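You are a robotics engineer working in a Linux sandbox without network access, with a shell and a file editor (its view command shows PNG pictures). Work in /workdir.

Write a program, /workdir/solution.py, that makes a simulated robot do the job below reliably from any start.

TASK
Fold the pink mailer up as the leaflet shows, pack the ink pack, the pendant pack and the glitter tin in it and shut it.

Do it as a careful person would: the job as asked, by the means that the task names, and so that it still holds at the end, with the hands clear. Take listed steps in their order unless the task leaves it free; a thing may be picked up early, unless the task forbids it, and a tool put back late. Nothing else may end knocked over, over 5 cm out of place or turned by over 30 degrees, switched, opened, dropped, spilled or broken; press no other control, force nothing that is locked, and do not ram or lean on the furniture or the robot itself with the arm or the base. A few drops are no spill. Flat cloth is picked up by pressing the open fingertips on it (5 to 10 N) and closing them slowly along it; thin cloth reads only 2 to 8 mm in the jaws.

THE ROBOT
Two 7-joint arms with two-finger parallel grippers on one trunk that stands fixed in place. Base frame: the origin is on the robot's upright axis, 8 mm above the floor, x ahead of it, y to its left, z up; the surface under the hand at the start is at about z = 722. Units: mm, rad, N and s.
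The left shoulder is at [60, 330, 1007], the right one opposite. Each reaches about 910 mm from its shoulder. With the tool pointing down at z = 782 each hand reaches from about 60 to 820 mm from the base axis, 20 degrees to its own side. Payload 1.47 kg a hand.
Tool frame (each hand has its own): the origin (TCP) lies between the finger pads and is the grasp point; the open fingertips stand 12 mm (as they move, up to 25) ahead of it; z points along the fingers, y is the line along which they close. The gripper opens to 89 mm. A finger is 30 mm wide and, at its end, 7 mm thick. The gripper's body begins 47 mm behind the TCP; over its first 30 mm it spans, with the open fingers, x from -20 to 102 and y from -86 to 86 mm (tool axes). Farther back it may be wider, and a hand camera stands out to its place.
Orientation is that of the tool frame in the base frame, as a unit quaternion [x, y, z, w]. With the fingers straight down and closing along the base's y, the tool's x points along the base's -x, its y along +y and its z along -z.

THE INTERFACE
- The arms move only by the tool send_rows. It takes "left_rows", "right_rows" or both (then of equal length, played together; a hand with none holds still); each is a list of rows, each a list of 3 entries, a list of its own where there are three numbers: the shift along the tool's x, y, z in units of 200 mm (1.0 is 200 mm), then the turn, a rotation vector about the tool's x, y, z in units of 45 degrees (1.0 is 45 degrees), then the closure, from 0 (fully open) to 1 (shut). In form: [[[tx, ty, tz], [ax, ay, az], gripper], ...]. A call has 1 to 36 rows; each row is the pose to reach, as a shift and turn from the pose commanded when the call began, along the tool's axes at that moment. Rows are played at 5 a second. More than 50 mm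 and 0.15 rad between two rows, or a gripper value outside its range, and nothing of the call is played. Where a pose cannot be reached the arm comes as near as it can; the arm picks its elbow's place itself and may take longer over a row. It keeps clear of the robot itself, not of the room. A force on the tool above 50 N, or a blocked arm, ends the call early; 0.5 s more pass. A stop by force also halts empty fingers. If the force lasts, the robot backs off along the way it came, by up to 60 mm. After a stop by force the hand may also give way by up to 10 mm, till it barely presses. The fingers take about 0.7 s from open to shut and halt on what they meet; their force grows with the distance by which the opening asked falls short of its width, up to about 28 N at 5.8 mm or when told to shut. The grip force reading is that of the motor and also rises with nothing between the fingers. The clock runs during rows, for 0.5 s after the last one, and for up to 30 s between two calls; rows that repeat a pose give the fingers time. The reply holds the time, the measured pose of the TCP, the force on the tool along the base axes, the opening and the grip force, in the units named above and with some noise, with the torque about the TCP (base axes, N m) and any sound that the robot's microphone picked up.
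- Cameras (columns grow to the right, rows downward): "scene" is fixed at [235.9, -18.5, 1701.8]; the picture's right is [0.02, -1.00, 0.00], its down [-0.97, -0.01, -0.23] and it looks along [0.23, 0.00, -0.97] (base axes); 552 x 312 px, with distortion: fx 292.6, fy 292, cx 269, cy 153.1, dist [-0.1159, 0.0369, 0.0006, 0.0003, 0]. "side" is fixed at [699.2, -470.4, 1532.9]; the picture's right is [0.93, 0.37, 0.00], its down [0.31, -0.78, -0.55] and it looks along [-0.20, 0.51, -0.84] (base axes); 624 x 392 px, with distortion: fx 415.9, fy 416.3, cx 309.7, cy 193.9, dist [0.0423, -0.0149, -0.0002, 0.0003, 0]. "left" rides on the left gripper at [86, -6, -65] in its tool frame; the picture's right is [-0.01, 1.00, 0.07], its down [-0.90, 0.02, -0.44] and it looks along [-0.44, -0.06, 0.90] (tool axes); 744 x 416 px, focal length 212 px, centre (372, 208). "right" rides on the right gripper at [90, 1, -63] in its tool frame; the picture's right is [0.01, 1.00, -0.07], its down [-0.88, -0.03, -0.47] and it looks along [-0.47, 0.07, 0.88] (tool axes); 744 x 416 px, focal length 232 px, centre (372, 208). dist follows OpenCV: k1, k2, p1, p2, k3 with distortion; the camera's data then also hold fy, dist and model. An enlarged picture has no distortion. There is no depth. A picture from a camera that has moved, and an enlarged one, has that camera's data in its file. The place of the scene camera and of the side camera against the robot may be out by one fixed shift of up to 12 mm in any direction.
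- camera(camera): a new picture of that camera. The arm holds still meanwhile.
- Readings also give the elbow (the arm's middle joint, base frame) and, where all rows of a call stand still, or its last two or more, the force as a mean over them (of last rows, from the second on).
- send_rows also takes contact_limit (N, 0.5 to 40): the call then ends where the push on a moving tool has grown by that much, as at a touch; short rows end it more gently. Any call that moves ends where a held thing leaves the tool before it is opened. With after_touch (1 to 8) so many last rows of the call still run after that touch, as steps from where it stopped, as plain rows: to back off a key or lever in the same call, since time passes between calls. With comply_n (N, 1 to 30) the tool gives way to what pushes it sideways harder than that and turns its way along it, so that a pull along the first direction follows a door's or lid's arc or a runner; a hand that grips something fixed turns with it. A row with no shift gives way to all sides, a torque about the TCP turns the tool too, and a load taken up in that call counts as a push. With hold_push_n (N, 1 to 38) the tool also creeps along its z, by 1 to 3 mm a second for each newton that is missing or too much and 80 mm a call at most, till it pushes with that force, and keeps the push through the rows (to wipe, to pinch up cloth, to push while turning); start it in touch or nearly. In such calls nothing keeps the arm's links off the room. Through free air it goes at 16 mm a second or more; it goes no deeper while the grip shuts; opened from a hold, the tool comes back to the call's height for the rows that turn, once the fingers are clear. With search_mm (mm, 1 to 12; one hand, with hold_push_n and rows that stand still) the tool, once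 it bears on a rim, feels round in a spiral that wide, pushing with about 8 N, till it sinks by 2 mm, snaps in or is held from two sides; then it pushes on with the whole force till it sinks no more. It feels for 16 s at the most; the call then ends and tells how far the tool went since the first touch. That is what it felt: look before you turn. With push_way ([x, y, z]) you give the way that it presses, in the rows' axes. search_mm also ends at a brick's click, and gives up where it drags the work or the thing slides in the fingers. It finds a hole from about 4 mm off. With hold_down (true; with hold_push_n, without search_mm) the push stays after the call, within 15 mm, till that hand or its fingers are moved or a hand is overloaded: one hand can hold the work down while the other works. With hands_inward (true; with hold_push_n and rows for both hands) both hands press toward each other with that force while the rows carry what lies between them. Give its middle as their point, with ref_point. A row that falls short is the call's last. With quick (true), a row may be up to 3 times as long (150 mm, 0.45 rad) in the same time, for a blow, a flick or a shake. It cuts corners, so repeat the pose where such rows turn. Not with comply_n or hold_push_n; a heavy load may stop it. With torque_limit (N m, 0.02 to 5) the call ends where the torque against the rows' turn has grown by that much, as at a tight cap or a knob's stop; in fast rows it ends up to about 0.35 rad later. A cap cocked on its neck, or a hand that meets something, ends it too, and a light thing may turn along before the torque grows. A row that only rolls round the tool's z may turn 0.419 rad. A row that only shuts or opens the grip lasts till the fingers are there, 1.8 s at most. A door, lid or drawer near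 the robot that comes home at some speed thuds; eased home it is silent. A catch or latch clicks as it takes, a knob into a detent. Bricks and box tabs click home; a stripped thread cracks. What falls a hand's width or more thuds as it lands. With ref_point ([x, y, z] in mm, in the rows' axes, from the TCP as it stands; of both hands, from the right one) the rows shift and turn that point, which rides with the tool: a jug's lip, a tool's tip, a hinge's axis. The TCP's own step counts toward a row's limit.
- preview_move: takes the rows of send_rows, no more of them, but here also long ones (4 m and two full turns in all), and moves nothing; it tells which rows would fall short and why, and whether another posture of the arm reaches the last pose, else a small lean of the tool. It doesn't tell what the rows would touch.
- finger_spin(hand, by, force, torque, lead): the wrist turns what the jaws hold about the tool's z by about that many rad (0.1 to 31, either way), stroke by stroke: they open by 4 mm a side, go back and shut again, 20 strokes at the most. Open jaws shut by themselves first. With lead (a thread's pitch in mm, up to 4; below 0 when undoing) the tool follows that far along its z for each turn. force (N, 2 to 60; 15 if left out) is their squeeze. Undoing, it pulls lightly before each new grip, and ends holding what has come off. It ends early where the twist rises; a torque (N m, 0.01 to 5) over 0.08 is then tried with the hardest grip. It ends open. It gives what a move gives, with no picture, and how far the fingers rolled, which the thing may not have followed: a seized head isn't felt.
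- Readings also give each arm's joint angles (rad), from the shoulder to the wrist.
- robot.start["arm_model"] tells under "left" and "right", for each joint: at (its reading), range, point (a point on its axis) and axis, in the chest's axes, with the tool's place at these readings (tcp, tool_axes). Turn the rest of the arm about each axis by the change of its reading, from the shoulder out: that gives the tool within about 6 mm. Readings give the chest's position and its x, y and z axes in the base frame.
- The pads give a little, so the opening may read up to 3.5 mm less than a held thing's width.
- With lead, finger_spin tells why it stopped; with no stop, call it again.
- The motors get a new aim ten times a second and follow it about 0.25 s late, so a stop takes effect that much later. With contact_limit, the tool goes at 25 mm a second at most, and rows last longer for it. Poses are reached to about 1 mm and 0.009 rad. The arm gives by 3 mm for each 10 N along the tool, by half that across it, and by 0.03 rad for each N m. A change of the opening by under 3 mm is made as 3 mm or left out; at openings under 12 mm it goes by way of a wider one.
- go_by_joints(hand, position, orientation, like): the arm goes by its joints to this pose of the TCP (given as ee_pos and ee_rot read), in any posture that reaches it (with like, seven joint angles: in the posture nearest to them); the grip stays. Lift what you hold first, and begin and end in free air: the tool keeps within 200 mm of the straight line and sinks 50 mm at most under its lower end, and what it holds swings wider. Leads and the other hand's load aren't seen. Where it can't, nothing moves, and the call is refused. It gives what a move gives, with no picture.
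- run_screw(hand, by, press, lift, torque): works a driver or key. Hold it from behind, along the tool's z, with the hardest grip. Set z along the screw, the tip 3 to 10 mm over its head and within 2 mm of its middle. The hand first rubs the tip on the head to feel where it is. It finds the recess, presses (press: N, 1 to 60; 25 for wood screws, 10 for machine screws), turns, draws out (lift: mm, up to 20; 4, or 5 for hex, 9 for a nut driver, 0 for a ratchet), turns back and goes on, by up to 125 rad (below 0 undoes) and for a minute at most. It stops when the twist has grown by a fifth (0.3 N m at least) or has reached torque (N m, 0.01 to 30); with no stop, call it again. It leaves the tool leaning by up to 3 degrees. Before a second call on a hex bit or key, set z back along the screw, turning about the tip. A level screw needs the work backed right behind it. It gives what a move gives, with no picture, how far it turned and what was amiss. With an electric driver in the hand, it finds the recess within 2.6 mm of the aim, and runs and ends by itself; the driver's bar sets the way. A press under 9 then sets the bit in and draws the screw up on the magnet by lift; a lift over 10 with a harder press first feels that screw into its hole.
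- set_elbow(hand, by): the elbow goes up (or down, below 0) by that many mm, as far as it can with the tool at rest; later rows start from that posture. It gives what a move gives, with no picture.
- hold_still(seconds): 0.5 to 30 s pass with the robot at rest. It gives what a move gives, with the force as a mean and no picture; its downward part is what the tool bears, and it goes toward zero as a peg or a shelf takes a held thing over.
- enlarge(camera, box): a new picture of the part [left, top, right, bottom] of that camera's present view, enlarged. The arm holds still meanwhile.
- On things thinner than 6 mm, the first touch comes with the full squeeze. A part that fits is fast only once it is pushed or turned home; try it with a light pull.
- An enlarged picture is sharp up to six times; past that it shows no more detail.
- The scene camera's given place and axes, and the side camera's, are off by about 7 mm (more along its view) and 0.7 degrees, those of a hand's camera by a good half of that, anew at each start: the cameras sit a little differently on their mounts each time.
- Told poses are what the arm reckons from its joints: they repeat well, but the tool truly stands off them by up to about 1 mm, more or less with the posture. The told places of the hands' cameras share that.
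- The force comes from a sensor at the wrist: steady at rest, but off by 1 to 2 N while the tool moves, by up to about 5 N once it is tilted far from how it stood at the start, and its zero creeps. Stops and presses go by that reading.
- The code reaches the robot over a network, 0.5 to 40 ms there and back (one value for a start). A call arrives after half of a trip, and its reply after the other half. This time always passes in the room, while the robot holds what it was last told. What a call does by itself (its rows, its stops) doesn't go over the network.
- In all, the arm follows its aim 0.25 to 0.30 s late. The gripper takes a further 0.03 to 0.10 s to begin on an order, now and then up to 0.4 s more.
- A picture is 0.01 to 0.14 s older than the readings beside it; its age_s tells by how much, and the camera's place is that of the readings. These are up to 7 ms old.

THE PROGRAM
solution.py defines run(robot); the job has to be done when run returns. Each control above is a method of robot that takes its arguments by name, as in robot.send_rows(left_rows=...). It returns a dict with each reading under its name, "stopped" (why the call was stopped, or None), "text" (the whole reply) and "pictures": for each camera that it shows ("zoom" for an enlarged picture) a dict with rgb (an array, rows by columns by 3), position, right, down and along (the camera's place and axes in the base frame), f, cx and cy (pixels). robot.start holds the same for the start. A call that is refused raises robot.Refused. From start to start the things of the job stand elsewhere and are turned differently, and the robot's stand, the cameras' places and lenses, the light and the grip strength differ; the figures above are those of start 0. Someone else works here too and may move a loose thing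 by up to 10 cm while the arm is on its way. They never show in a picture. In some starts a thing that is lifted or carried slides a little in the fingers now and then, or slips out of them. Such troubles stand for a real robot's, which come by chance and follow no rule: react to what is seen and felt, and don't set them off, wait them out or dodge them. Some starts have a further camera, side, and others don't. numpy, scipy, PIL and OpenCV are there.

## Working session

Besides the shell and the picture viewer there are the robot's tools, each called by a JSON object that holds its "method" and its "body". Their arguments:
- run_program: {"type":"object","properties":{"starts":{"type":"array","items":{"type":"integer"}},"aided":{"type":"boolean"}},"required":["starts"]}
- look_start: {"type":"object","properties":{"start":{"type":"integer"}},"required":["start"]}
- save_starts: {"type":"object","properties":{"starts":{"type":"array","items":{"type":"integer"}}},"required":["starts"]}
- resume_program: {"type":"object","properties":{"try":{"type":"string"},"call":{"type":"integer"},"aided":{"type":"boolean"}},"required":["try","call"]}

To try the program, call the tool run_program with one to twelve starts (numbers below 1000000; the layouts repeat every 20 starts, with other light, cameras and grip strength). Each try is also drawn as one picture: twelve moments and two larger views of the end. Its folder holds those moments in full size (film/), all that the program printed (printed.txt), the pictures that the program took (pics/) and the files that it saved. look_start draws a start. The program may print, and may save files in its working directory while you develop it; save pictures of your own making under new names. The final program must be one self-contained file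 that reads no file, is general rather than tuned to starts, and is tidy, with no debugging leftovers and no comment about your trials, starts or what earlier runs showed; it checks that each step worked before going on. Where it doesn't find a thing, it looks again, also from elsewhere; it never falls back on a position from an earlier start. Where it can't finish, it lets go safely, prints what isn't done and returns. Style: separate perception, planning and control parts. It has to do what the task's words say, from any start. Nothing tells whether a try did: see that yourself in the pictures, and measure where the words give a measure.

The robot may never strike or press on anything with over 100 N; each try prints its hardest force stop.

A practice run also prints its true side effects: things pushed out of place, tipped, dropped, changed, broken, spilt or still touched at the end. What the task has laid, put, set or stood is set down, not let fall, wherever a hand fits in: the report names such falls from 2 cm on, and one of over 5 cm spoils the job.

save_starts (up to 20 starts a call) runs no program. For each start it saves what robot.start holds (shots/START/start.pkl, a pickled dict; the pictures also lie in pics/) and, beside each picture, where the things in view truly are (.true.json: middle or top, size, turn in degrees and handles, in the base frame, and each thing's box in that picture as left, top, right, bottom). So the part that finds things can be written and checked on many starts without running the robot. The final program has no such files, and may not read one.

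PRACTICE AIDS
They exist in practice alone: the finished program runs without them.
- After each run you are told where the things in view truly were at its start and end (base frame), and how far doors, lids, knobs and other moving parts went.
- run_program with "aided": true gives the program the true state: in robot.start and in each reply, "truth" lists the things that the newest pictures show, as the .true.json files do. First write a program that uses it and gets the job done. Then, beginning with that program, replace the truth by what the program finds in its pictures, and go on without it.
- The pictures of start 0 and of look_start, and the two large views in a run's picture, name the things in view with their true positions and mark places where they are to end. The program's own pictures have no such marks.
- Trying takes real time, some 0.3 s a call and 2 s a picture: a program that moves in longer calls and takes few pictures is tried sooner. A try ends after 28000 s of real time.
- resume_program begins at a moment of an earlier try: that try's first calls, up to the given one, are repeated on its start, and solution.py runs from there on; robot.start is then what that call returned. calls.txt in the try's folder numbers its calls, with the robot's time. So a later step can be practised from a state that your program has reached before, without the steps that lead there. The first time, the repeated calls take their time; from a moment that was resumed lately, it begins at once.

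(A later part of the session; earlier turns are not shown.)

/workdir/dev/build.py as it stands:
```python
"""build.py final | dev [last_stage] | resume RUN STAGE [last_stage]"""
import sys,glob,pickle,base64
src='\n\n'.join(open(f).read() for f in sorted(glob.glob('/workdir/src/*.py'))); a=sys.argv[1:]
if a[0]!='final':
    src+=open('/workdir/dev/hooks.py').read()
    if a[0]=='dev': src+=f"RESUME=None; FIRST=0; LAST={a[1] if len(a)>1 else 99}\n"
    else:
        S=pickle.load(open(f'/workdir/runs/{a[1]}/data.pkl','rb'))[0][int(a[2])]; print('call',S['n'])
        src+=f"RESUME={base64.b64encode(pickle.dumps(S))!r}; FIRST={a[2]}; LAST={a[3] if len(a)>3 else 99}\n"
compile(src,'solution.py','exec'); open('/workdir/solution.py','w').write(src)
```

{"method": "resume_program", "body": {"try": "051_start64", "call": 407, "aided": true}}

```text
start 64: the program ran to its end; ended at 572 s after 30 calls; force stops 0; side effects: none; picture: runs/055_start64/film.png
truly, at the start (base frame, mm): pink mailer middle [388.0, 39.0, 727.0], turned -99.0 degrees; ink pack middle [688.0, -196.0, 735.0], turned -159.0 degrees; pink mailer inside top [392.0, 39.0, 729.0], turned -99.0 degrees; pendant pack middle [757.0, 174.0, 734.0], turned -101.0 degrees; glitter tin middle [656.0, 224.0, 734.0], turned -130.0 degrees; pink mailer right back ear middle [468.0, -118.0, 727.0], turned to 0.0 degrees (shut 90.0, open 0.0); pink mailer right wall top middle [359.0, -143.0, 727.0], turned to 0.0 degrees (shut 90.0, open 0.0); pink mailer right outer wall middle [365.0, -106.0, 727.0], turned to 0.0 degrees (shut 90.0, open 0.0); pink mailer right inner wall middle [353.0, -179.0, 727.0], turned to 0.0 degrees (shut 90.0, open 0.0); pink mailer left wall top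 middle [418.0, 222.0, 727.0], turned to 0.0 degrees (shut 90.0, open 0.0); pink mailer left inner wall middle [424.0, 258.0, 727.0], turned to 0.0 degrees (shut 90.0, open 0.0); pink mailer right lid wing middle [576.0, -121.0, 727.0], turned to 0.0 degrees (shut 90.0, open 0.0); pink mailer left outer wall middle [412.0, 185.0, 727.0], turned to 0.0 degrees (shut 90.0, open 0.0); pink mailer left front ear middle [309.0, 197.0, 727.0], turned to -0.0 degrees (shut 90.0, open 0.0); pink mailer back wall middle [493.0, 22.0, 727.0], turned to -0.0 degrees (shut 90.0, open 0.0); pink mailer right front ear middle [263.0, -84.0, 727.0], turned to -0.0 degrees (shut 90.0, open 0.0)
truly, at the end (base frame, mm): pink mailer middle [437.0, 26.0, 727.0], turned -93.0 degrees; ink pack middle [430.0, -12.0, 738.0], turned 177.0 degrees; pink mailer inside top [441.0, 26.0, 729.0], turned -93.0 degrees; pendant pack middle [468.0, 57.0, 737.0], turned -94.0 degrees; glitter tin middle [408.0, 64.0, 737.0], turned -163.0 degrees; pink mailer right wall top middle [430.0, -84.0, 796.0], turned to 86.8 degrees (shut 90.0, open 0.0); pink mailer left wall top middle [443.0, 136.0, 796.0], turned to 90.2 degrees (shut 90.0, open 0.0); pink mailer right outer wall middle [430.0, -87.0, 762.0], turned to 89.6 degrees (shut 90.0, open 0.0); pink mailer left outer wall middle [443.0, 140.0, 762.0], turned to 89.6 degrees (shut 90.0, open 0.0); pink mailer right inner wall middle [431.0, -80.0, 762.0], turned to 92.6 degrees (shut 90.0, open 0.0); pink mailer right lid wing middle [430.0, -71.0, 768.0], turned to 99.6 degrees (shut 90.0, open 0.0); pink mailer left inner wall middle [443.0, 132.0, 762.0], turned to 89.2 degrees (shut 90.0, open 0.0); pink mailer right back ear middle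 [469.0, -86.0, 760.0], turned to 89.6 degrees (shut 90.0, open 0.0); pink mailer left lid wing middle [441.0, 125.0, 768.0], turned to 97.2 degrees (shut 90.0, open 0.0); pink mailer lid middle [437.0, 26.0, 793.0], turned to 90.8 degrees (shut 90.0, open 0.0); pink mailer tuck flap middle [368.0, 30.0, 760.0], turned to 88.9 degrees (shut 90.0, open 0.0)
truly, parts that move: pink mailer right back ear turns from 90 (shut) to 0 (open) degrees: 0 at the start, 0 to 89.6 on the way, 89.6 at the end; pink mailer right wall top turns from 90 (shut) to 0 (open) degrees: 0 at the start, 0 to 86.8 on the way, 86.8 at the end; pink mailer right outer wall turns from 90 (shut) to 0 (open) degrees: 0 at the start, 0 to 89.6 on the way, 89.6 at the end; pink mailer right inner wall turns from 90 (shut) to 0 (open) degrees: 0 at the start, 0 to 92.6 on the way, 92.6 at the end; pink mailer left wall top turns from 90 (shut) to 0 (open) degrees: 0 at the start, 0 to 90.2 on the way, 90.2 at the end; pink mailer left inner wall turns from 90 (shut) to 0 (open) degrees: 0 at the start, 0 to 89.2 on the way, 89.2 at the end; pink mailer right lid wing turns from 90 (shut) to 0 (open) degrees: 0 at the start, 0 to 167.9 on the way, 99.6 at the end; pink mailer left outer wall turns from 90 (shut) to 0 (open) degrees: 0 at the start, 0 to 89.6 on the way, 89.6 at the end
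The mailer is folded, packed and shut.
```

```bash
cd /workdir; d=$(ls -d runs/05*_start64 | tail -1); tail -7 $d/log.txt | cut -c1-170; tail -5 $d/q.txt | awk '{print $1,$2,$10,$11,$12,$13,$14,$15,$16}'; python3 dev/build.py dev
```

```text
  #430 shut_lid l -40,-11,128 F -0,-0,1  
  #431 shut_lid r -19,203,155 e -8.8,-36.7,-34.9 F 1,1,0 gap 15.6 q7=176 el 131,-363,1294  right hand out of reach, approached as far as the arm can: row 6 (row 6: joint 
  #431 shut_lid l -20,156,169 e -9.9,-84.2,-21.2 F 0,0,1  right hand out of reach, approached as far as the arm can: row 6 (row 6: joint 7 at its end (1 is at the shoulde
  #433 shut_lid r -18,205,154 F 1,1,0 gap 15.6  
  #434 shut_lid r -10,240,190 F 1,0,0 gap 15.6  
  #434 shut_lid l -9,240,189 F 0,1,1  
#437 LOOK shut_lid c0.89 438,27,725 -3.2 err 1.1,0.7 -0.2 L=88/91
430 shut_lid -1.47 1.534 0.799 2.503 -2.225 -0.332 1.908
431 shut_lid -0.853 0.103 0.646 2.499 -2.018 -0.754 3.067
432 shut_lid 0.288 -0.576 -0.346 2.634 -1.182 0.101 1.019
433 shut_lid 1.047 -0.654 -0.949 2.873 0.405 0.304 0.803
434 shut_lid 0.717 -0.38 -0.539 2.498 0.138 0.901 1.374
```

{"method": "run_program", "body": {"starts": [66,67,68,69,70,71,72,73,74,75,76,77], "aided": true}}

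```text
start 66: the program ran to its end; ended at 560 s after 416 calls; force stops 0; side effects: none; picture: runs/056_start66/film.png
truly, at the start (base frame, mm): pink mailer middle [397.0, 66.0, 737.0], turned -90.0 degrees; ink pack middle [738.0, -178.0, 745.0], turned 104.0 degrees; pink mailer inside top [401.0, 66.0, 739.0], turned -90.0 degrees; pendant pack middle [557.0, 277.0, 745.0], turned 175.0 degrees; glitter tin middle [688.0, 272.0, 744.0], turned -73.0 degrees; pink mailer left inner wall middle [397.0, 287.0, 737.0], turned to 0.0 degrees (shut 90.0, open 0.0); pink mailer left wall top middle [397.0, 250.0, 737.0], turned to 0.0 degrees (shut 90.0, open 0.0); pink mailer left outer wall middle [397.0, 213.0, 737.0], turned to 0.0 degrees (shut 90.0, open 0.0); pink mailer left back ear middle [502.0, 208.0, 737.0], turned to 0.0 degrees (shut 90.0, open 0.0); pink mailer left front ear middle [293.0, 208.0, 737.0], turned to -0.0 degrees (shut 90.0, open 0.0); pink mailer right outer wall middle [397.0, -82.0, 737.0], turned to 0.0 degrees (shut 90.0, open 0.0); pink mailer right wall top middle [397.0, -119.0, 737.0], turned to 0.0 degrees (shut 90.0, open 0.0); pink mailer right front ear middle [293.0, -77.0, 737.0], turned to -0.0 degrees (shut 90.0, open 0.0); pink mailer right inner wall middle [397.0, -156.0, 737.0], turned to 0.0 degrees (shut 90.0, open 0.0); pink mailer right back ear middle [502.0, -77.0, 737.0], turned to 0.0 degrees (shut 90.0, open 0.0); pink mailer left lid wing middle [609.0, 193.0, 737.0], turned to 0.0 degrees (shut 90.0, open 0.0)
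truly, at the end (base frame, mm): pink mailer middle [445.0, 60.0, 737.0], turned -94.0 degrees; ink pack middle [438.0, 22.0, 748.0], turned 176.0 degrees; pink mailer inside top [449.0, 60.0, 739.0], turned -94.0 degrees; pendant pack middle [474.0, 92.0, 748.0], turned -93.0 degrees; glitter tin middle [414.0, 97.0, 747.0], turned 12.0 degrees; pink mailer right wall top middle [438.0, -50.0, 806.0], turned to 88.6 degrees (shut 90.0, open 0.0); pink mailer left wall top middle [452.0, 170.0, 805.0], turned to 90.8 degrees (shut 90.0, open 0.0); pink mailer left outer wall middle [452.0, 173.0, 772.0], turned to 89.6 degrees (shut 90.0, open 0.0); pink mailer right outer wall middle [438.0, -53.0, 772.0], turned to 89.6 degrees (shut 90.0, open 0.0); pink mailer right front ear middle [399.0, -47.0, 771.0], turned to 89.6 degrees (shut 90.0, open 0.0); pink mailer left front ear middle [413.0, 172.0, 771.0], turned to 89.6 degrees (shut 90.0, open 0.0); pink mailer left inner wall middle [452.0, 166.0, 772.0], turned to 88.6 degrees (shut 90.0, open 0.0); pink mailer left lid wing middle [451.0, 159.0, 778.0], turned to 97.1 degrees (shut 90.0, open 0.0); pink mailer right inner wall middle [438.0, -46.0, 772.0], turned to 90.8 degrees (shut 90.0, open 0.0); pink mailer right lid wing middle [438.0, -37.0, 778.0], turned to 99.9 degrees (shut 90.0, open 0.0); pink mailer left back ear middle [490.0, 167.0, 770.0], turned to 89.6 degrees (shut 90.0, open 0.0)
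truly, parts that move: pink mailer left inner wall turns from 90 (shut) to 0 (open) degrees: 0 at the start, 0 to 108 on the way, 88.6 at the end; pink mailer left wall top turns from 90 (shut) to 0 (open) degrees: 0 at the start, -0.2 to 98.7 on the way, 90.8 at the end; pink mailer left outer wall turns from 90 (shut) to 0 (open) degrees: 0 at the start, 0 to 90.4 on the way, 89.6 at the end; pink mailer left back ear turns from 90 (shut) to 0 (open) degrees: 0 at the start, -9.4 to 164.7 on the way, 89.6 at the end; pink mailer left front ear turns from 90 (shut) to 0 (open) degrees: -0 at the start, -12.8 to 167.7 on the way, 89.6 at the end; pink mailer right outer wall turns from 90 (shut) to 0 (open) degrees: 0 at the start, 0 to 90.4 on the way, 89.6 at the end; pink mailer right wall top turns from 90 (shut) to 0 (open) degrees: 0 at the start, 0 to 90.8 on the way, 88.6 at the end; pink mailer right front ear turns from 90 (shut) to 0 (open) degrees: -0 at the start, -12.8 to 168.7 on the way, 89.6 at the end
The mailer is folded, packed and shut.

start 67: the program ran to its end; ended at 554 s after 419 calls; force stops 0; side effects: none; picture: runs/056_start67/film.png
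truly, at the start (base frame, mm): pink mailer middle [442.0, -100.0, 736.0], turned -92.0 degrees; ink pack middle [680.0, -333.0, 743.0], turned 154.0 degrees; pink mailer inside top [446.0, -101.0, 737.0], turned -92.0 degrees; pendant pack middle [616.0, 115.0, 743.0], turned -86.0 degrees; glitter tin middle [725.0, 161.0, 743.0], turned 100.0 degrees; pink mailer right outer wall middle [435.0, -248.0, 736.0], turned to 0.0 degrees (shut 90.0, open 0.0); pink mailer left inner wall middle [451.0, 121.0, 736.0], turned to 0.0 degrees (shut 90.0, open 0.0); pink mailer left wall top middle [449.0, 84.0, 736.0], turned to 0.0 degrees (shut 90.0, open 0.0); pink mailer right wall top middle [434.0, -285.0, 736.0], turned to 0.0 degrees (shut 90.0, open 0.0); pink mailer right front ear middle [331.0, -238.0, 736.0], turned to -0.0 degrees (shut 90.0, open 0.0); pink mailer left outer wall middle [448.0, 47.0, 736.0], turned to 0.0 degrees (shut 90.0, open 0.0); pink mailer front wall middle [336.0, -96.0, 736.0], turned to 0.0 degrees (shut 90.0, open 0.0); pink mailer right back ear middle [540.0, -247.0, 736.0], turned to 0.0 degrees (shut 90.0, open 0.0); pink mailer right inner wall middle [432.0, -322.0, 736.0], turned to 0.0 degrees (shut 90.0, open 0.0); pink mailer back wall middle [547.0, -105.0, 736.0], turned to -0.0 degrees (shut 90.0, open 0.0); pink mailer left front ear middle [344.0, 46.0, 736.0], turned to -0.0 degrees (shut 90.0, open 0.0)
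truly, at the end (base frame, mm): pink mailer middle [473.0, -97.0, 736.0], turned -86.0 degrees; ink pack middle [471.0, -132.0, 746.0], turned -175.0 degrees; pink mailer inside top [477.0, -96.0, 737.0], turned -86.0 degrees; pendant pack middle [498.0, -59.0, 746.0], turned -176.0 degrees; glitter tin middle [442.0, -61.0, 746.0], turned -151.0 degrees; pink mailer right wall top middle [481.0, -207.0, 804.0], turned to 92.2 degrees (shut 90.0, open 0.0); pink mailer left wall top middle [466.0, 13.0, 804.0], turned to 87.2 degrees (shut 90.0, open 0.0); pink mailer right outer wall middle [481.0, -210.0, 770.0], turned to 89.6 degrees (shut 90.0, open 0.0); pink mailer left outer wall middle [465.0, 17.0, 770.0], turned to 89.6 degrees (shut 90.0, open 0.0); pink mailer right front ear middle [441.0, -209.0, 769.0], turned to 89.6 degrees (shut 90.0, open 0.0); pink mailer left front ear middle [426.0, 10.0, 769.0], turned to 89.6 degrees (shut 90.0, open 0.0); pink mailer right inner wall middle [480.0, -203.0, 770.0], turned to 87.2 degrees (shut 90.0, open 0.0); pink mailer right lid wing middle [479.0, -195.0, 776.0], turned to 98.7 degrees (shut 90.0, open 0.0); pink mailer left inner wall middle [466.0, 9.0, 771.0], turned to 92.2 degrees (shut 90.0, open 0.0); pink mailer left lid wing middle [466.0, 1.0, 776.0], turned to 99.1 degrees (shut 90.0, open 0.0); pink mailer right back ear middle [519.0, -204.0, 768.0], turned to 89.6 degrees (shut 90.0, open 0.0)
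truly, parts that move: pink mailer right outer wall turns from 90 (shut) to 0 (open) degrees: 0 at the start, 0 to 90.4 on the way, 89.6 at the end; pink mailer left inner wall turns from 90 (shut) to 0 (open) degrees: 0 at the start, 0 to 109.1 on the way, 92.2 at the end; pink mailer left wall top turns from 90 (shut) to 0 (open) degrees: 0 at the start, 0 to 89 on the way, 87.2 at the end; pink mailer right wall top turns from 90 (shut) to 0 (open) degrees: 0 at the start, -0.2 to 94.1 on the way, 92.2 at the end; pink mailer right front ear turns from 90 (shut) to 0 (open) degrees: -0 at the start, -11.2 to 169.6 on the way, 89.6 at the end; pink mailer left outer wall turns from 90 (shut) to 0 (open) degrees: 0 at the start, 0 to 90.4 on the way, 89.6 at the end; pink mailer front wall turns from 90 (shut) to 0 (open) degrees: 0 at the start, 0 to 141.2 on the way, 89.2 at the end; pink mailer right back ear turns from 90 (shut) to 0 (open) degrees: 0 at the start, -9.3 to 164 on the way, 89.6 at the end
The mailer is folded, packed and shut.

start 68: the program ran to its end; ended at 563 s after 419 calls; force stops 0; side effects: none; picture: runs/056_start68/film.png
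truly, at the start (base frame, mm): pink mailer middle [439.0, -40.0, 724.0], turned -75.0 degrees; ink pack middle [662.0, -256.0, 731.0], turned -140.0 degrees; pink mailer inside top [443.0, -39.0, 725.0], turned -75.0 degrees; pendant pack middle [613.0, 269.0, 731.0], turned -39.0 degrees; glitter tin middle [520.0, 209.0, 730.0], turned -141.0 degrees; pink mailer right outer wall middle [477.0, -182.0, 724.0], turned to 0.0 degrees (shut 90.0, open 0.0); pink mailer right wall top middle [486.0, -219.0, 724.0], turned to 0.0 degrees (shut 90.0, open 0.0); pink mailer right inner wall middle [495.0, -254.0, 724.0], turned to 0.0 degrees (shut 90.0, open 0.0); pink mailer right front ear middle [374.0, -204.0, 724.0], turned to -0.0 degrees (shut 90.0, open 0.0); pink mailer right back ear middle [576.0, -151.0, 724.0], turned to 0.0 degrees (shut 90.0, open 0.0); pink mailer left inner wall middle [384.0, 175.0, 724.0], turned to 0.0 degrees (shut 90.0, open 0.0); pink mailer left wall top middle [393.0, 139.0, 724.0], turned to 0.0 degrees (shut 90.0, open 0.0); pink mailer left outer wall middle [402.0, 103.0, 724.0], turned to 0.0 degrees (shut 90.0, open 0.0); pink mailer front wall middle [338.0, -66.0, 724.0], turned to 0.0 degrees (shut 90.0, open 0.0); pink mailer left back ear middle [505.0, 124.0, 724.0], turned to 0.0 degrees (shut 90.0, open 0.0); pink mailer back wall middle [542.0, -13.0, 724.0], turned to -0.0 degrees (shut 90.0, open 0.0)
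truly, at the end (base frame, mm): pink mailer middle [469.0, -26.0, 724.0], turned -87.0 degrees; ink pack middle [467.0, -64.0, 734.0], turned -176.0 degrees; pink mailer inside top [473.0, -26.0, 725.0], turned -87.0 degrees; pendant pack middle [498.0, 9.0, 734.0], turned 3.0 degrees; glitter tin middle [439.0, 8.0, 733.0], turned -108.0 degrees; pink mailer right wall top middle [475.0, -136.0, 792.0], turned to 89.7 degrees (shut 90.0, open 0.0); pink mailer left wall top middle [464.0, 84.0, 792.0], turned to 87.2 degrees (shut 90.0, open 0.0); pink mailer right outer wall middle [475.0, -140.0, 758.0], turned to 89.6 degrees (shut 90.0, open 0.0); pink mailer left outer wall middle [464.0, 87.0, 758.0], turned to 89.6 degrees (shut 90.0, open 0.0); pink mailer left front ear middle [424.0, 82.0, 757.0], turned to 89.6 degrees (shut 90.0, open 0.0); pink mailer right front ear middle [436.0, -138.0, 757.0], turned to 89.6 degrees (shut 90.0, open 0.0); pink mailer right inner wall middle [475.0, -132.0, 758.0], turned to 89.7 degrees (shut 90.0, open 0.0); pink mailer right lid wing middle [474.0, -125.0, 764.0], turned to 96.8 degrees (shut 90.0, open 0.0); pink mailer left inner wall middle [464.0, 80.0, 758.0], turned to 92.2 degrees (shut 90.0, open 0.0); pink mailer left lid wing middle [464.0, 72.0, 764.0], turned to 98.1 degrees (shut 90.0, open 0.0); pink mailer right back ear middle [514.0, -134.0, 756.0], turned to 89.6 degrees (shut 90.0, open 0.0)
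truly, parts that move: pink mailer right outer wall turns from 90 (shut) to 0 (open) degrees: 0 at the start, -0.1 to 90.4 on the way, 89.6 at the end; pink mailer right wall top turns from 90 (shut) to 0 (open) degrees: 0 at the start, -0.2 to 90.5 on the way, 89.7 at the end; pink mailer right inner wall turns from 90 (shut) to 0 (open) degrees: 0 at the start, 0 to 109.1 on the way, 89.7 at the end; pink mailer right front ear turns from 90 (shut) to 0 (open) degrees: -0 at the start, -10.7 to 168.4 on the way, 89.6 at the end; pink mailer right back ear turns from 90 (shut) to 0 (open) degrees: 0 at the start, -9.8 to 166.8 on the way, 89.6 at the end; pink mailer left inner wall turns from 90 (shut) to 0 (open) degrees: 0 at the start, 0 to 109.2 on the way, 92.2 at the end; pink mailer left wall top turns from 90 (shut) to 0 (open) degrees: 0 at the start, 0 to 89 on the way, 87.2 at the end; pink mailer left outer wall turns from 90 (shut) to 0 (open) degrees: 0 at the start, 0 to 90.4 on the way, 89.6 at the end
The mailer is folded, packed and shut.

start 69: the program ran to its end; ended at 589 s after 447 calls; force stops 0; side effects: none; picture: runs/056_start69/film.png
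truly, at the start (base frame, mm): pink mailer middle [450.0, 20.0, 732.0], turned -99.0 degrees; ink pack middle [539.0, -237.0, 739.0], turned -137.0 degrees; pink mailer inside top [454.0, 19.0, 734.0], turned -99.0 degrees; pendant pack middle [704.0, 254.0, 740.0], turned -129.0 degrees; glitter tin middle [634.0, 284.0, 739.0], turned 88.0 degrees; pink mailer right back ear middle [531.0, -137.0, 732.0], turned to 0.0 degrees (shut 90.0, open 0.0); pink mailer right outer wall middle [427.0, -126.0, 732.0], turned to 0.0 degrees (shut 90.0, open 0.0); pink mailer right wall top middle [421.0, -163.0, 732.0], turned to 0.0 degrees (shut 90.0, open 0.0); pink mailer back wall middle [555.0, 3.0, 732.0], turned to -0.0 degrees (shut 90.0, open 0.0); pink mailer right inner wall middle [416.0, -199.0, 732.0], turned to 0.0 degrees (shut 90.0, open 0.0); pink mailer right lid wing middle [639.0, -140.0, 732.0], turned to 0.0 degrees (shut 90.0, open 0.0); pink mailer left front ear middle [370.0, 177.0, 732.0], turned to -0.0 degrees (shut 90.0, open 0.0); pink mailer right front ear middle [325.0, -105.0, 732.0], turned to -0.0 degrees (shut 90.0, open 0.0); pink mailer left inner wall middle [485.0, 239.0, 732.0], turned to 0.0 degrees (shut 90.0, open 0.0); pink mailer lid middle [657.0, -13.0, 732.0], turned to -0.0 degrees (shut 90.0, open 0.0); pink mailer left wall top middle [479.0, 202.0, 732.0], turned to 0.0 degrees (shut 90.0, open 0.0)
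truly, at the end (base frame, mm): pink mailer middle [465.0, 10.0, 732.0], turned -94.0 degrees; ink pack middle [456.0, -27.0, 742.0], turned 176.0 degrees; pink mailer inside top [469.0, 10.0, 734.0], turned -94.0 degrees; pendant pack middle [496.0, 41.0, 743.0], turned -94.0 degrees; glitter tin middle [439.0, 47.0, 742.0], turned -178.0 degrees; pink mailer left wall top middle [474.0, 120.0, 800.0], turned to 91.5 degrees (shut 90.0, open 0.0); pink mailer right wall top middle [456.0, -99.0, 801.0], turned to 87.7 degrees (shut 90.0, open 0.0); pink mailer left outer wall middle [474.0, 124.0, 767.0], turned to 89.6 degrees (shut 90.0, open 0.0); pink mailer left front ear middle [434.0, 123.0, 766.0], turned to 89.6 degrees (shut 90.0, open 0.0); pink mailer left inner wall middle [473.0, 116.0, 767.0], turned to 87.9 degrees (shut 90.0, open 0.0); pink mailer right outer wall middle [456.0, -103.0, 767.0], turned to 89.6 degrees (shut 90.0, open 0.0); pink mailer left lid wing middle [472.0, 108.0, 773.0], turned to 98.5 degrees (shut 90.0, open 0.0); pink mailer right front ear middle [417.0, -96.0, 766.0], turned to 89.6 degrees (shut 90.0, open 0.0); pink mailer right inner wall middle [457.0, -96.0, 767.0], turned to 91.6 degrees (shut 90.0, open 0.0); pink mailer right lid wing middle [457.0, -87.0, 773.0], turned to 98.9 degrees (shut 90.0, open 0.0); pink mailer left back ear middle [512.0, 117.0, 765.0], turned to 89.6 degrees (shut 90.0, open 0.0)
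truly, parts that move: pink mailer right back ear turns from 90 (shut) to 0 (open) degrees: 0 at the start, -9.6 to 162.6 on the way, 89.6 at the end; pink mailer right outer wall turns from 90 (shut) to 0 (open) degrees: 0 at the start, 0 to 90.4 on the way, 89.6 at the end; pink mailer right wall top turns from 90 (shut) to 0 (open) degrees: 0 at the start, 0 to 88.7 on the way, 87.7 at the end; pink mailer back wall turns from 90 (shut) to 0 (open) degrees: -0 at the start, -0 to 142.4 on the way, 91.1 at the end; pink mailer right inner wall turns from 90 (shut) to 0 (open) degrees: 0 at the start, 0 to 108.9 on the way, 91.6 at the end; pink mailer right lid wing turns from 90 (shut) to 0 (open) degrees: 0 at the start, 0 to 167 on the way, 98.9 at the end; pink mailer left front ear turns from 90 (shut) to 0 (open) degrees: -0 at the start, -11.1 to 171.6 on the way, 89.6 at the end; pink mailer right front ear turns from 90 (shut) to 0 (open) degrees: -0 at the start, -11.1 to 171.5 on the way, 89.6 at the end
The mailer is folded, packed and shut.

start 70: the program ran to its end; ended at 546 s after 413 calls; force stops 0; side effects: none; picture: runs/056_start70/film.png
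truly, at the start (base frame, mm): pink mailer middle [432.0, 64.0, 738.0], turned -104.0 degrees; ink pack middle [494.0, -280.0, 745.0], turned 108.0 degrees; pink mailer inside top [436.0, 63.0, 740.0], turned -104.0 degrees; pendant pack middle [617.0, 237.0, 745.0], turned 105.0 degrees; glitter tin middle [691.0, 230.0, 745.0], turned 14.0 degrees; pink mailer right inner wall middle [378.0, -151.0, 738.0], turned to 0.0 degrees (shut 90.0, open 0.0); pink mailer right wall top middle [387.0, -116.0, 738.0], turned to 0.0 degrees (shut 90.0, open 0.0); pink mailer right back ear middle [499.0, -99.0, 738.0], turned to 0.0 degrees (shut 90.0, open 0.0); pink mailer right outer wall middle [396.0, -79.0, 738.0], turned to 0.0 degrees (shut 90.0, open 0.0); pink mailer left front ear middle [365.0, 227.0, 738.0], turned to -0.0 degrees (shut 90.0, open 0.0); pink mailer right lid wing middle [606.0, -111.0, 738.0], turned to 0.0 degrees (shut 90.0, open 0.0); pink mailer right front ear middle [296.0, -49.0, 738.0], turned to -0.0 degrees (shut 90.0, open 0.0); pink mailer left outer wall middle [467.0, 207.0, 738.0], turned to 0.0 degrees (shut 90.0, open 0.0); pink mailer left wall top middle [476.0, 243.0, 738.0], turned to 0.0 degrees (shut 90.0, open 0.0); pink mailer left inner wall middle [485.0, 279.0, 738.0], turned to 0.0 degrees (shut 90.0, open 0.0); pink mailer back wall middle [534.0, 38.0, 738.0], turned to -0.0 degrees (shut 90.0, open 0.0)
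truly, at the end (base frame, mm): pink mailer middle [461.0, 52.0, 738.0], turned -93.0 degrees; ink pack middle [454.0, 16.0, 748.0], turned 177.0 degrees; pink mailer inside top [465.0, 52.0, 740.0], turned -93.0 degrees; pendant pack middle [493.0, 83.0, 748.0], turned 177.0 degrees; glitter tin middle [436.0, 89.0, 748.0], turned 26.0 degrees; pink mailer left wall top middle [467.0, 162.0, 806.0], turned to 91.2 degrees (shut 90.0, open 0.0); pink mailer right wall top middle [455.0, -58.0, 806.0], turned to 87.6 degrees (shut 90.0, open 0.0); pink mailer left outer wall middle [468.0, 165.0, 772.0], turned to 89.6 degrees (shut 90.0, open 0.0); pink mailer left front ear middle [428.0, 164.0, 771.0], turned to 89.6 degrees (shut 90.0, open 0.0); pink mailer left inner wall middle [467.0, 158.0, 773.0], turned to 88.1 degrees (shut 90.0, open 0.0); pink mailer left lid wing middle [466.0, 151.0, 778.0], turned to 97.7 degrees (shut 90.0, open 0.0); pink mailer right outer wall middle [455.0, -61.0, 772.0], turned to 89.6 degrees (shut 90.0, open 0.0); pink mailer right front ear middle [416.0, -56.0, 771.0], turned to 89.6 degrees (shut 90.0, open 0.0); pink mailer left back ear middle [506.0, 160.0, 770.0], turned to 89.6 degrees (shut 90.0, open 0.0); pink mailer right inner wall middle [456.0, -54.0, 773.0], turned to 91.8 degrees (shut 90.0, open 0.0); pink mailer right lid wing middle [455.0, -45.0, 779.0], turned to 99.7 degrees (shut 90.0, open 0.0)
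truly, parts that move: pink mailer right inner wall turns from 90 (shut) to 0 (open) degrees: 0 at the start, 0 to 109.3 on the way, 91.8 at the end; pink mailer right wall top turns from 90 (shut) to 0 (open) degrees: 0 at the start, 0 to 88.7 on the way, 87.6 at the end; pink mailer right back ear turns from 90 (shut) to 0 (open) degrees: 0 at the start, -9.9 to 162.3 on the way, 89.6 at the end; pink mailer right outer wall turns from 90 (shut) to 0 (open) degrees: 0 at the start, 0 to 90.4 on the way, 89.6 at the end; pink mailer left front ear turns from 90 (shut) to 0 (open) degrees: -0 at the start, -9.8 to 169.2 on the way, 89.6 at the end; pink mailer right lid wing turns from 90 (shut) to 0 (open) degrees: 0 at the start, 0 to 168.1 on the way, 99.7 at the end; pink mailer right front ear turns from 90 (shut) to 0 (open) degrees: -0 at the start, -9.8 to 171.8 on the way, 89.6 at the end; pink mailer left outer wall turns from 90 (shut) to 0 (open) degrees: 0 at the start, 0 to 90.4 on the way, 89.6 at the end
The mailer is folded, packed and shut.

start 71: the program ran to its end; ended at 569 s after 424 calls; force stops 0; side effects: none; picture: runs/056_start71/film.png
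truly, at the start (base frame, mm): pink mailer middle [370.0, 21.0, 723.0], turned -93.0 degrees; ink pack middle [719.0, -190.0, 730.0], turned 85.0 degrees; pink mailer inside top [374.0, 21.0, 724.0], turned -93.0 degrees; pendant pack middle [710.0, 154.0, 729.0], turned 166.0 degrees; glitter tin middle [582.0, 200.0, 730.0], turned -140.0 degrees; pink mailer right back ear middle [467.0, -126.0, 723.0], turned to 0.0 degrees (shut 90.0, open 0.0); pink mailer right wall top middle [361.0, -164.0, 723.0], turned to 0.0 degrees (shut 90.0, open 0.0); pink mailer right outer wall middle [363.0, -127.0, 723.0], turned to 0.0 degrees (shut 90.0, open 0.0); pink mailer right inner wall middle [360.0, -201.0, 723.0], turned to 0.0 degrees (shut 90.0, open 0.0); pink mailer right lid wing middle [575.0, -116.0, 723.0], turned to 0.0 degrees (shut 90.0, open 0.0); pink mailer left inner wall middle [379.0, 242.0, 723.0], turned to 0.0 degrees (shut 90.0, open 0.0); pink mailer left wall top middle [378.0, 206.0, 723.0], turned to 0.0 degrees (shut 90.0, open 0.0); pink mailer back wall middle [475.0, 16.0, 723.0], turned to -0.0 degrees (shut 90.0, open 0.0); pink mailer left outer wall middle [376.0, 168.0, 723.0], turned to 0.0 degrees (shut 90.0, open 0.0); pink mailer right front ear middle [259.0, -117.0, 723.0], turned to -0.0 degrees (shut 90.0, open 0.0); pink mailer left back ear middle [480.0, 159.0, 723.0], turned to 0.0 degrees (shut 90.0, open 0.0)
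truly, at the end (base frame, mm): pink mailer middle [422.0, 14.0, 723.0], turned -93.0 degrees; ink pack middle [414.0, -23.0, 733.0], turned -2.0 degrees; pink mailer inside top [426.0, 14.0, 724.0], turned -93.0 degrees; pendant pack middle [451.0, 48.0, 732.0], turned 88.0 degrees; glitter tin middle [394.0, 50.0, 733.0], turned -82.0 degrees; pink mailer left wall top middle [427.0, 124.0, 791.0], turned to 91.9 degrees (shut 90.0, open 0.0); pink mailer right wall top middle [417.0, -96.0, 791.0], turned to 88.8 degrees (shut 90.0, open 0.0); pink mailer left outer wall middle [427.0, 128.0, 757.0], turned to 89.6 degrees (shut 90.0, open 0.0); pink mailer left inner wall middle [426.0, 121.0, 757.0], turned to 87.5 degrees (shut 90.0, open 0.0); pink mailer left front ear middle [387.0, 126.0, 756.0], turned to 89.6 degrees (shut 90.0, open 0.0); pink mailer right front ear middle [378.0, -94.0, 756.0], turned to 89.6 degrees (shut 90.0, open 0.0); pink mailer right outer wall middle [417.0, -99.0, 757.0], turned to 89.6 degrees (shut 90.0, open 0.0); pink mailer left lid wing middle [425.0, 113.0, 763.0], turned to 97.7 degrees (shut 90.0, open 0.0); pink mailer right lid wing middle [417.0, -85.0, 763.0], turned to 96.5 degrees (shut 90.0, open 0.0); pink mailer right inner wall middle [417.0, -92.0, 757.0], turned to 90.6 degrees (shut 90.0, open 0.0); pink mailer left back ear middle [465.0, 123.0, 755.0], turned to 89.6 degrees (shut 90.0, open 0.0)
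truly, parts that move: pink mailer right back ear turns from 90 (shut) to 0 (open) degrees: 0 at the start, -10.1 to 163 on the way, 89.6 at the end; pink mailer right wall top turns from 90 (shut) to 0 (open) degrees: 0 at the start, 0 to 91 on the way, 88.8 at the end; pink mailer right outer wall turns from 90 (shut) to 0 (open) degrees: 0 at the start, 0 to 90.4 on the way, 89.6 at the end; pink mailer right inner wall turns from 90 (shut) to 0 (open) degrees: 0 at the start, 0 to 110 on the way, 90.6 at the end; pink mailer right lid wing turns from 90 (shut) to 0 (open) degrees: 0 at the start, 0 to 166 on the way, 96.5 at the end; pink mailer left inner wall turns from 90 (shut) to 0 (open) degrees: 0 at the start, 0 to 109.7 on the way, 87.5 at the end; pink mailer left wall top turns from 90 (shut) to 0 (open) degrees: 0 at the start, -0.2 to 92.2 on the way, 91.9 at the end; pink mailer back wall turns from 90 (shut) to 0 (open) degrees: -0 at the start, -0 to 142.7 on the way, 91.1 at the end
The mailer is folded, packed and shut.

start 72: the program ran to its end; ended at 552 s after 426 calls; force stops 0; side effects: none; picture: runs/056_start72/film.png
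truly, at the start (base frame, mm): pink mailer middle [407.0, 116.0, 737.0], turned -109.0 degrees; ink pack middle [611.0, -226.0, 744.0], turned 167.0 degrees; pink mailer inside top [411.0, 114.0, 738.0], turned -109.0 degrees; pendant pack middle [766.0, 129.0, 744.0], turned -89.0 degrees; glitter tin middle [607.0, 272.0, 743.0], turned -94.0 degrees; pink mailer right back ear middle [458.0, -53.0, 737.0], turned to 0.0 degrees (shut 90.0, open 0.0); pink mailer right lid wing middle [564.0, -75.0, 737.0], turned to 0.0 degrees (shut 90.0, open 0.0); pink mailer right outer wall middle [358.0, -23.0, 737.0], turned to 0.0 degrees (shut 90.0, open 0.0); pink mailer right wall top middle [346.0, -59.0, 737.0], turned to 0.0 degrees (shut 90.0, open 0.0); pink mailer right inner wall middle [334.0, -93.0, 737.0], turned to 0.0 degrees (shut 90.0, open 0.0); pink mailer back wall middle [507.0, 81.0, 737.0], turned to -0.0 degrees (shut 90.0, open 0.0); pink mailer left front ear middle [356.0, 285.0, 737.0], turned to -0.0 degrees (shut 90.0, open 0.0); pink mailer lid middle [605.0, 46.0, 737.0], turned to -0.0 degrees (shut 90.0, open 0.0); pink mailer left outer wall middle [456.0, 255.0, 737.0], turned to 0.0 degrees (shut 90.0, open 0.0); pink mailer left wall top middle [469.0, 290.0, 737.0], turned to 0.0 degrees (shut 90.0, open 0.0); pink mailer left inner wall middle [481.0, 325.0, 737.0], turned to 0.0 degrees (shut 90.0, open 0.0)
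truly, at the end (base frame, mm): pink mailer middle [441.0, 97.0, 737.0], turned -93.0 degrees; ink pack middle [436.0, 61.0, 747.0], turned 177.0 degrees; pink mailer inside top [445.0, 97.0, 738.0], turned -93.0 degrees; pendant pack middle [470.0, 128.0, 747.0], turned -93.0 degrees; glitter tin middle [415.0, 133.0, 746.0], turned -21.0 degrees; pink mailer right wall top middle [435.0, -13.0, 805.0], turned to 86.9 degrees (shut 90.0, open 0.0); pink mailer left wall top middle [447.0, 207.0, 804.0], turned to 92.4 degrees (shut 90.0, open 0.0); pink mailer left outer wall middle [447.0, 210.0, 771.0], turned to 89.6 degrees (shut 90.0, open 0.0); pink mailer right outer wall middle [435.0, -17.0, 771.0], turned to 89.6 degrees (shut 90.0, open 0.0); pink mailer right front ear middle [395.0, -11.0, 770.0], turned to 89.6 degrees (shut 90.0, open 0.0); pink mailer left front ear middle [407.0, 209.0, 770.0], turned to 89.6 degrees (shut 90.0, open 0.0); pink mailer right inner wall middle [435.0, -9.0, 771.0], turned to 92.5 degrees (shut 90.0, open 0.0); pink mailer left inner wall middle [446.0, 203.0, 771.0], turned to 87.0 degrees (shut 90.0, open 0.0); pink mailer right lid wing middle [435.0, 0.0, 777.0], turned to 100.4 degrees (shut 90.0, open 0.0); pink mailer left lid wing middle [445.0, 196.0, 777.0], turned to 97.1 degrees (shut 90.0, open 0.0); pink mailer left back ear middle [485.0, 205.0, 769.0], turned to 89.6 degrees (shut 90.0, open 0.0)
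truly, parts that move: pink mailer right back ear turns from 90 (shut) to 0 (open) degrees: 0 at the start, -10 to 164 on the way, 89.6 at the end; pink mailer right lid wing turns from 90 (shut) to 0 (open) degrees: 0 at the start, 0 to 168.9 on the way, 100.4 at the end; pink mailer right outer wall turns from 90 (shut) to 0 (open) degrees: 0 at the start, 0 to 90.4 on the way, 89.6 at the end; pink mailer right wall top turns from 90 (shut) to 0 (open) degrees: 0 at the start, 0 to 87.3 on the way, 86.9 at the end; pink mailer right inner wall turns from 90 (shut) to 0 (open) degrees: 0 at the start, 0 to 107.1 on the way, 92.5 at the end; pink mailer back wall turns from 90 (shut) to 0 (open) degrees: -0 at the start, -0 to 142.7 on the way, 91.1 at the end; pink mailer left front ear turns from 90 (shut) to 0 (open) degrees: -0 at the start, -9.6 to 169.3 on the way, 89.6 at the end; pink mailer lid turns from 90 (shut) to 0 (open) degrees: -0 at the start, -1.1 to 90.8 on the way, 90.8 at the end
The mailer is folded, packed and shut.

start 73: the program ran to its end; ended at 548 s after 415 calls; force stops 0; side effects: none; picture: runs/056_start73/film.png
truly, at the start (base frame, mm): pink mailer middle [475.0, -31.0, 737.0], turned -79.0 degrees; ink pack middle [670.0, -209.0, 744.0], turned -164.0 degrees; pink mailer inside top [479.0, -30.0, 738.0], turned -79.0 degrees; pendant pack middle [688.0, 220.0, 744.0], turned -32.0 degrees; glitter tin middle [581.0, 197.0, 743.0], turned -97.0 degrees; pink mailer left inner wall middle [435.0, 187.0, 737.0], turned to 0.0 degrees (shut 90.0, open 0.0); pink mailer left wall top middle [441.0, 151.0, 737.0], turned to 0.0 degrees (shut 90.0, open 0.0); pink mailer right front ear middle [399.0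, -190.0, 737.0], turned to -0.0 degrees (shut 90.0, open 0.0); pink mailer left outer wall middle [448.0, 114.0, 737.0], turned to 0.0 degrees (shut 90.0, open 0.0); pink mailer right outer wall middle [502.0, -176.0, 737.0], turned to 0.0 degrees (shut 90.0, open 0.0); pink mailer right wall top middle [509.0, -213.0, 737.0], turned to 0.0 degrees (shut 90.0, open 0.0); pink mailer left front ear middle [347.0, 90.0, 737.0], turned to -0.0 degrees (shut 90.0, open 0.0); pink mailer right inner wall middle [516.0, -249.0, 737.0], turned to 0.0 degrees (shut 90.0, open 0.0); pink mailer left back ear middle [552.0, 128.0, 737.0], turned to 0.0 degrees (shut 90.0, open 0.0); pink mailer front wall middle [372.0, -51.0, 737.0], turned to 0.0 degrees (shut 90.0, open 0.0); pink mailer right back ear middle [604.0, -152.0, 737.0], turned to 0.0 degrees (shut 90.0, open 0.0)
truly, at the end (base frame, mm): pink mailer middle [462.0, -30.0, 737.0], turned -87.0 degrees; ink pack middle [458.0, -65.0, 747.0], turned -177.0 degrees; pink mailer inside top [466.0, -30.0, 738.0], turned -87.0 degrees; pendant pack middle [489.0, 4.0, 747.0], turned 2.0 degrees; glitter tin middle [432.0, 4.0, 746.0], turned -65.0 degrees; pink mailer right wall top middle [467.0, -140.0, 805.0], turned to 90.6 degrees (shut 90.0, open 0.0); pink mailer left wall top middle [457.0, 80.0, 805.0], turned to 88.3 degrees (shut 90.0, open 0.0); pink mailer right outer wall middle [467.0, -143.0, 771.0], turned to 89.6 degrees (shut 90.0, open 0.0); pink mailer right inner wall middle [467.0, -136.0, 771.0], turned to 88.8 degrees (shut 90.0, open 0.0); pink mailer right front ear middle [428.0, -142.0, 770.0], turned to 89.6 degrees (shut 90.0, open 0.0); pink mailer right lid wing middle [466.0, -129.0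, 777.0], turned to 96.8 degrees (shut 90.0, open 0.0); pink mailer left front ear middle [418.0, 78.0, 770.0], turned to 89.6 degrees (shut 90.0, open 0.0); pink mailer left outer wall middle [457.0, 84.0, 771.0], turned to 89.6 degrees (shut 90.0, open 0.0); pink mailer right back ear middle [506.0, -138.0, 769.0], turned to 89.6 degrees (shut 90.0, open 0.0); pink mailer left inner wall middle [457.0, 77.0, 772.0], turned to 91.0 degrees (shut 90.0, open 0.0); pink mailer left lid wing middle [457.0, 69.0, 777.0], turned to 97.2 degrees (shut 90.0, open 0.0)
truly, parts that move: pink mailer left inner wall turns from 90 (shut) to 0 (open) degrees: 0 at the start, 0 to 109.7 on the way, 91 at the end; pink mailer left wall top turns from 90 (shut) to 0 (open) degrees: 0 at the start, 0 to 89.8 on the way, 88.3 at the end; pink mailer right front ear turns from 90 (shut) to 0 (open) degrees: -0 at the start, -9.1 to 169.7 on the way, 89.6 at the end; pink mailer left outer wall turns from 90 (shut) to 0 (open) degrees: 0 at the start, 0 to 90.4 on the way, 89.6 at the end; pink mailer right outer wall turns from 90 (shut) to 0 (open) degrees: 0 at the start, 0 to 90.4 on the way, 89.6 at the end; pink mailer right wall top turns from 90 (shut) to 0 (open) degrees: 0 at the start, -0.2 to 90.6 on the way, 90.6 at the end; pink mailer left front ear turns from 90 (shut) to 0 (open) degrees: -0 at the start, -9.1 to 170.4 on the way, 89.6 at the end; pink mailer right inner wall turns from 90 (shut) to 0 (open) degrees: 0 at the start, 0 to 108.2 on the way, 88.8 at the end
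The mailer is folded, packed and shut.

start 74: the program ran to its end; ended at 569 s after 421 calls; force stops 0; side effects: none; picture: runs/056_start74/film.png
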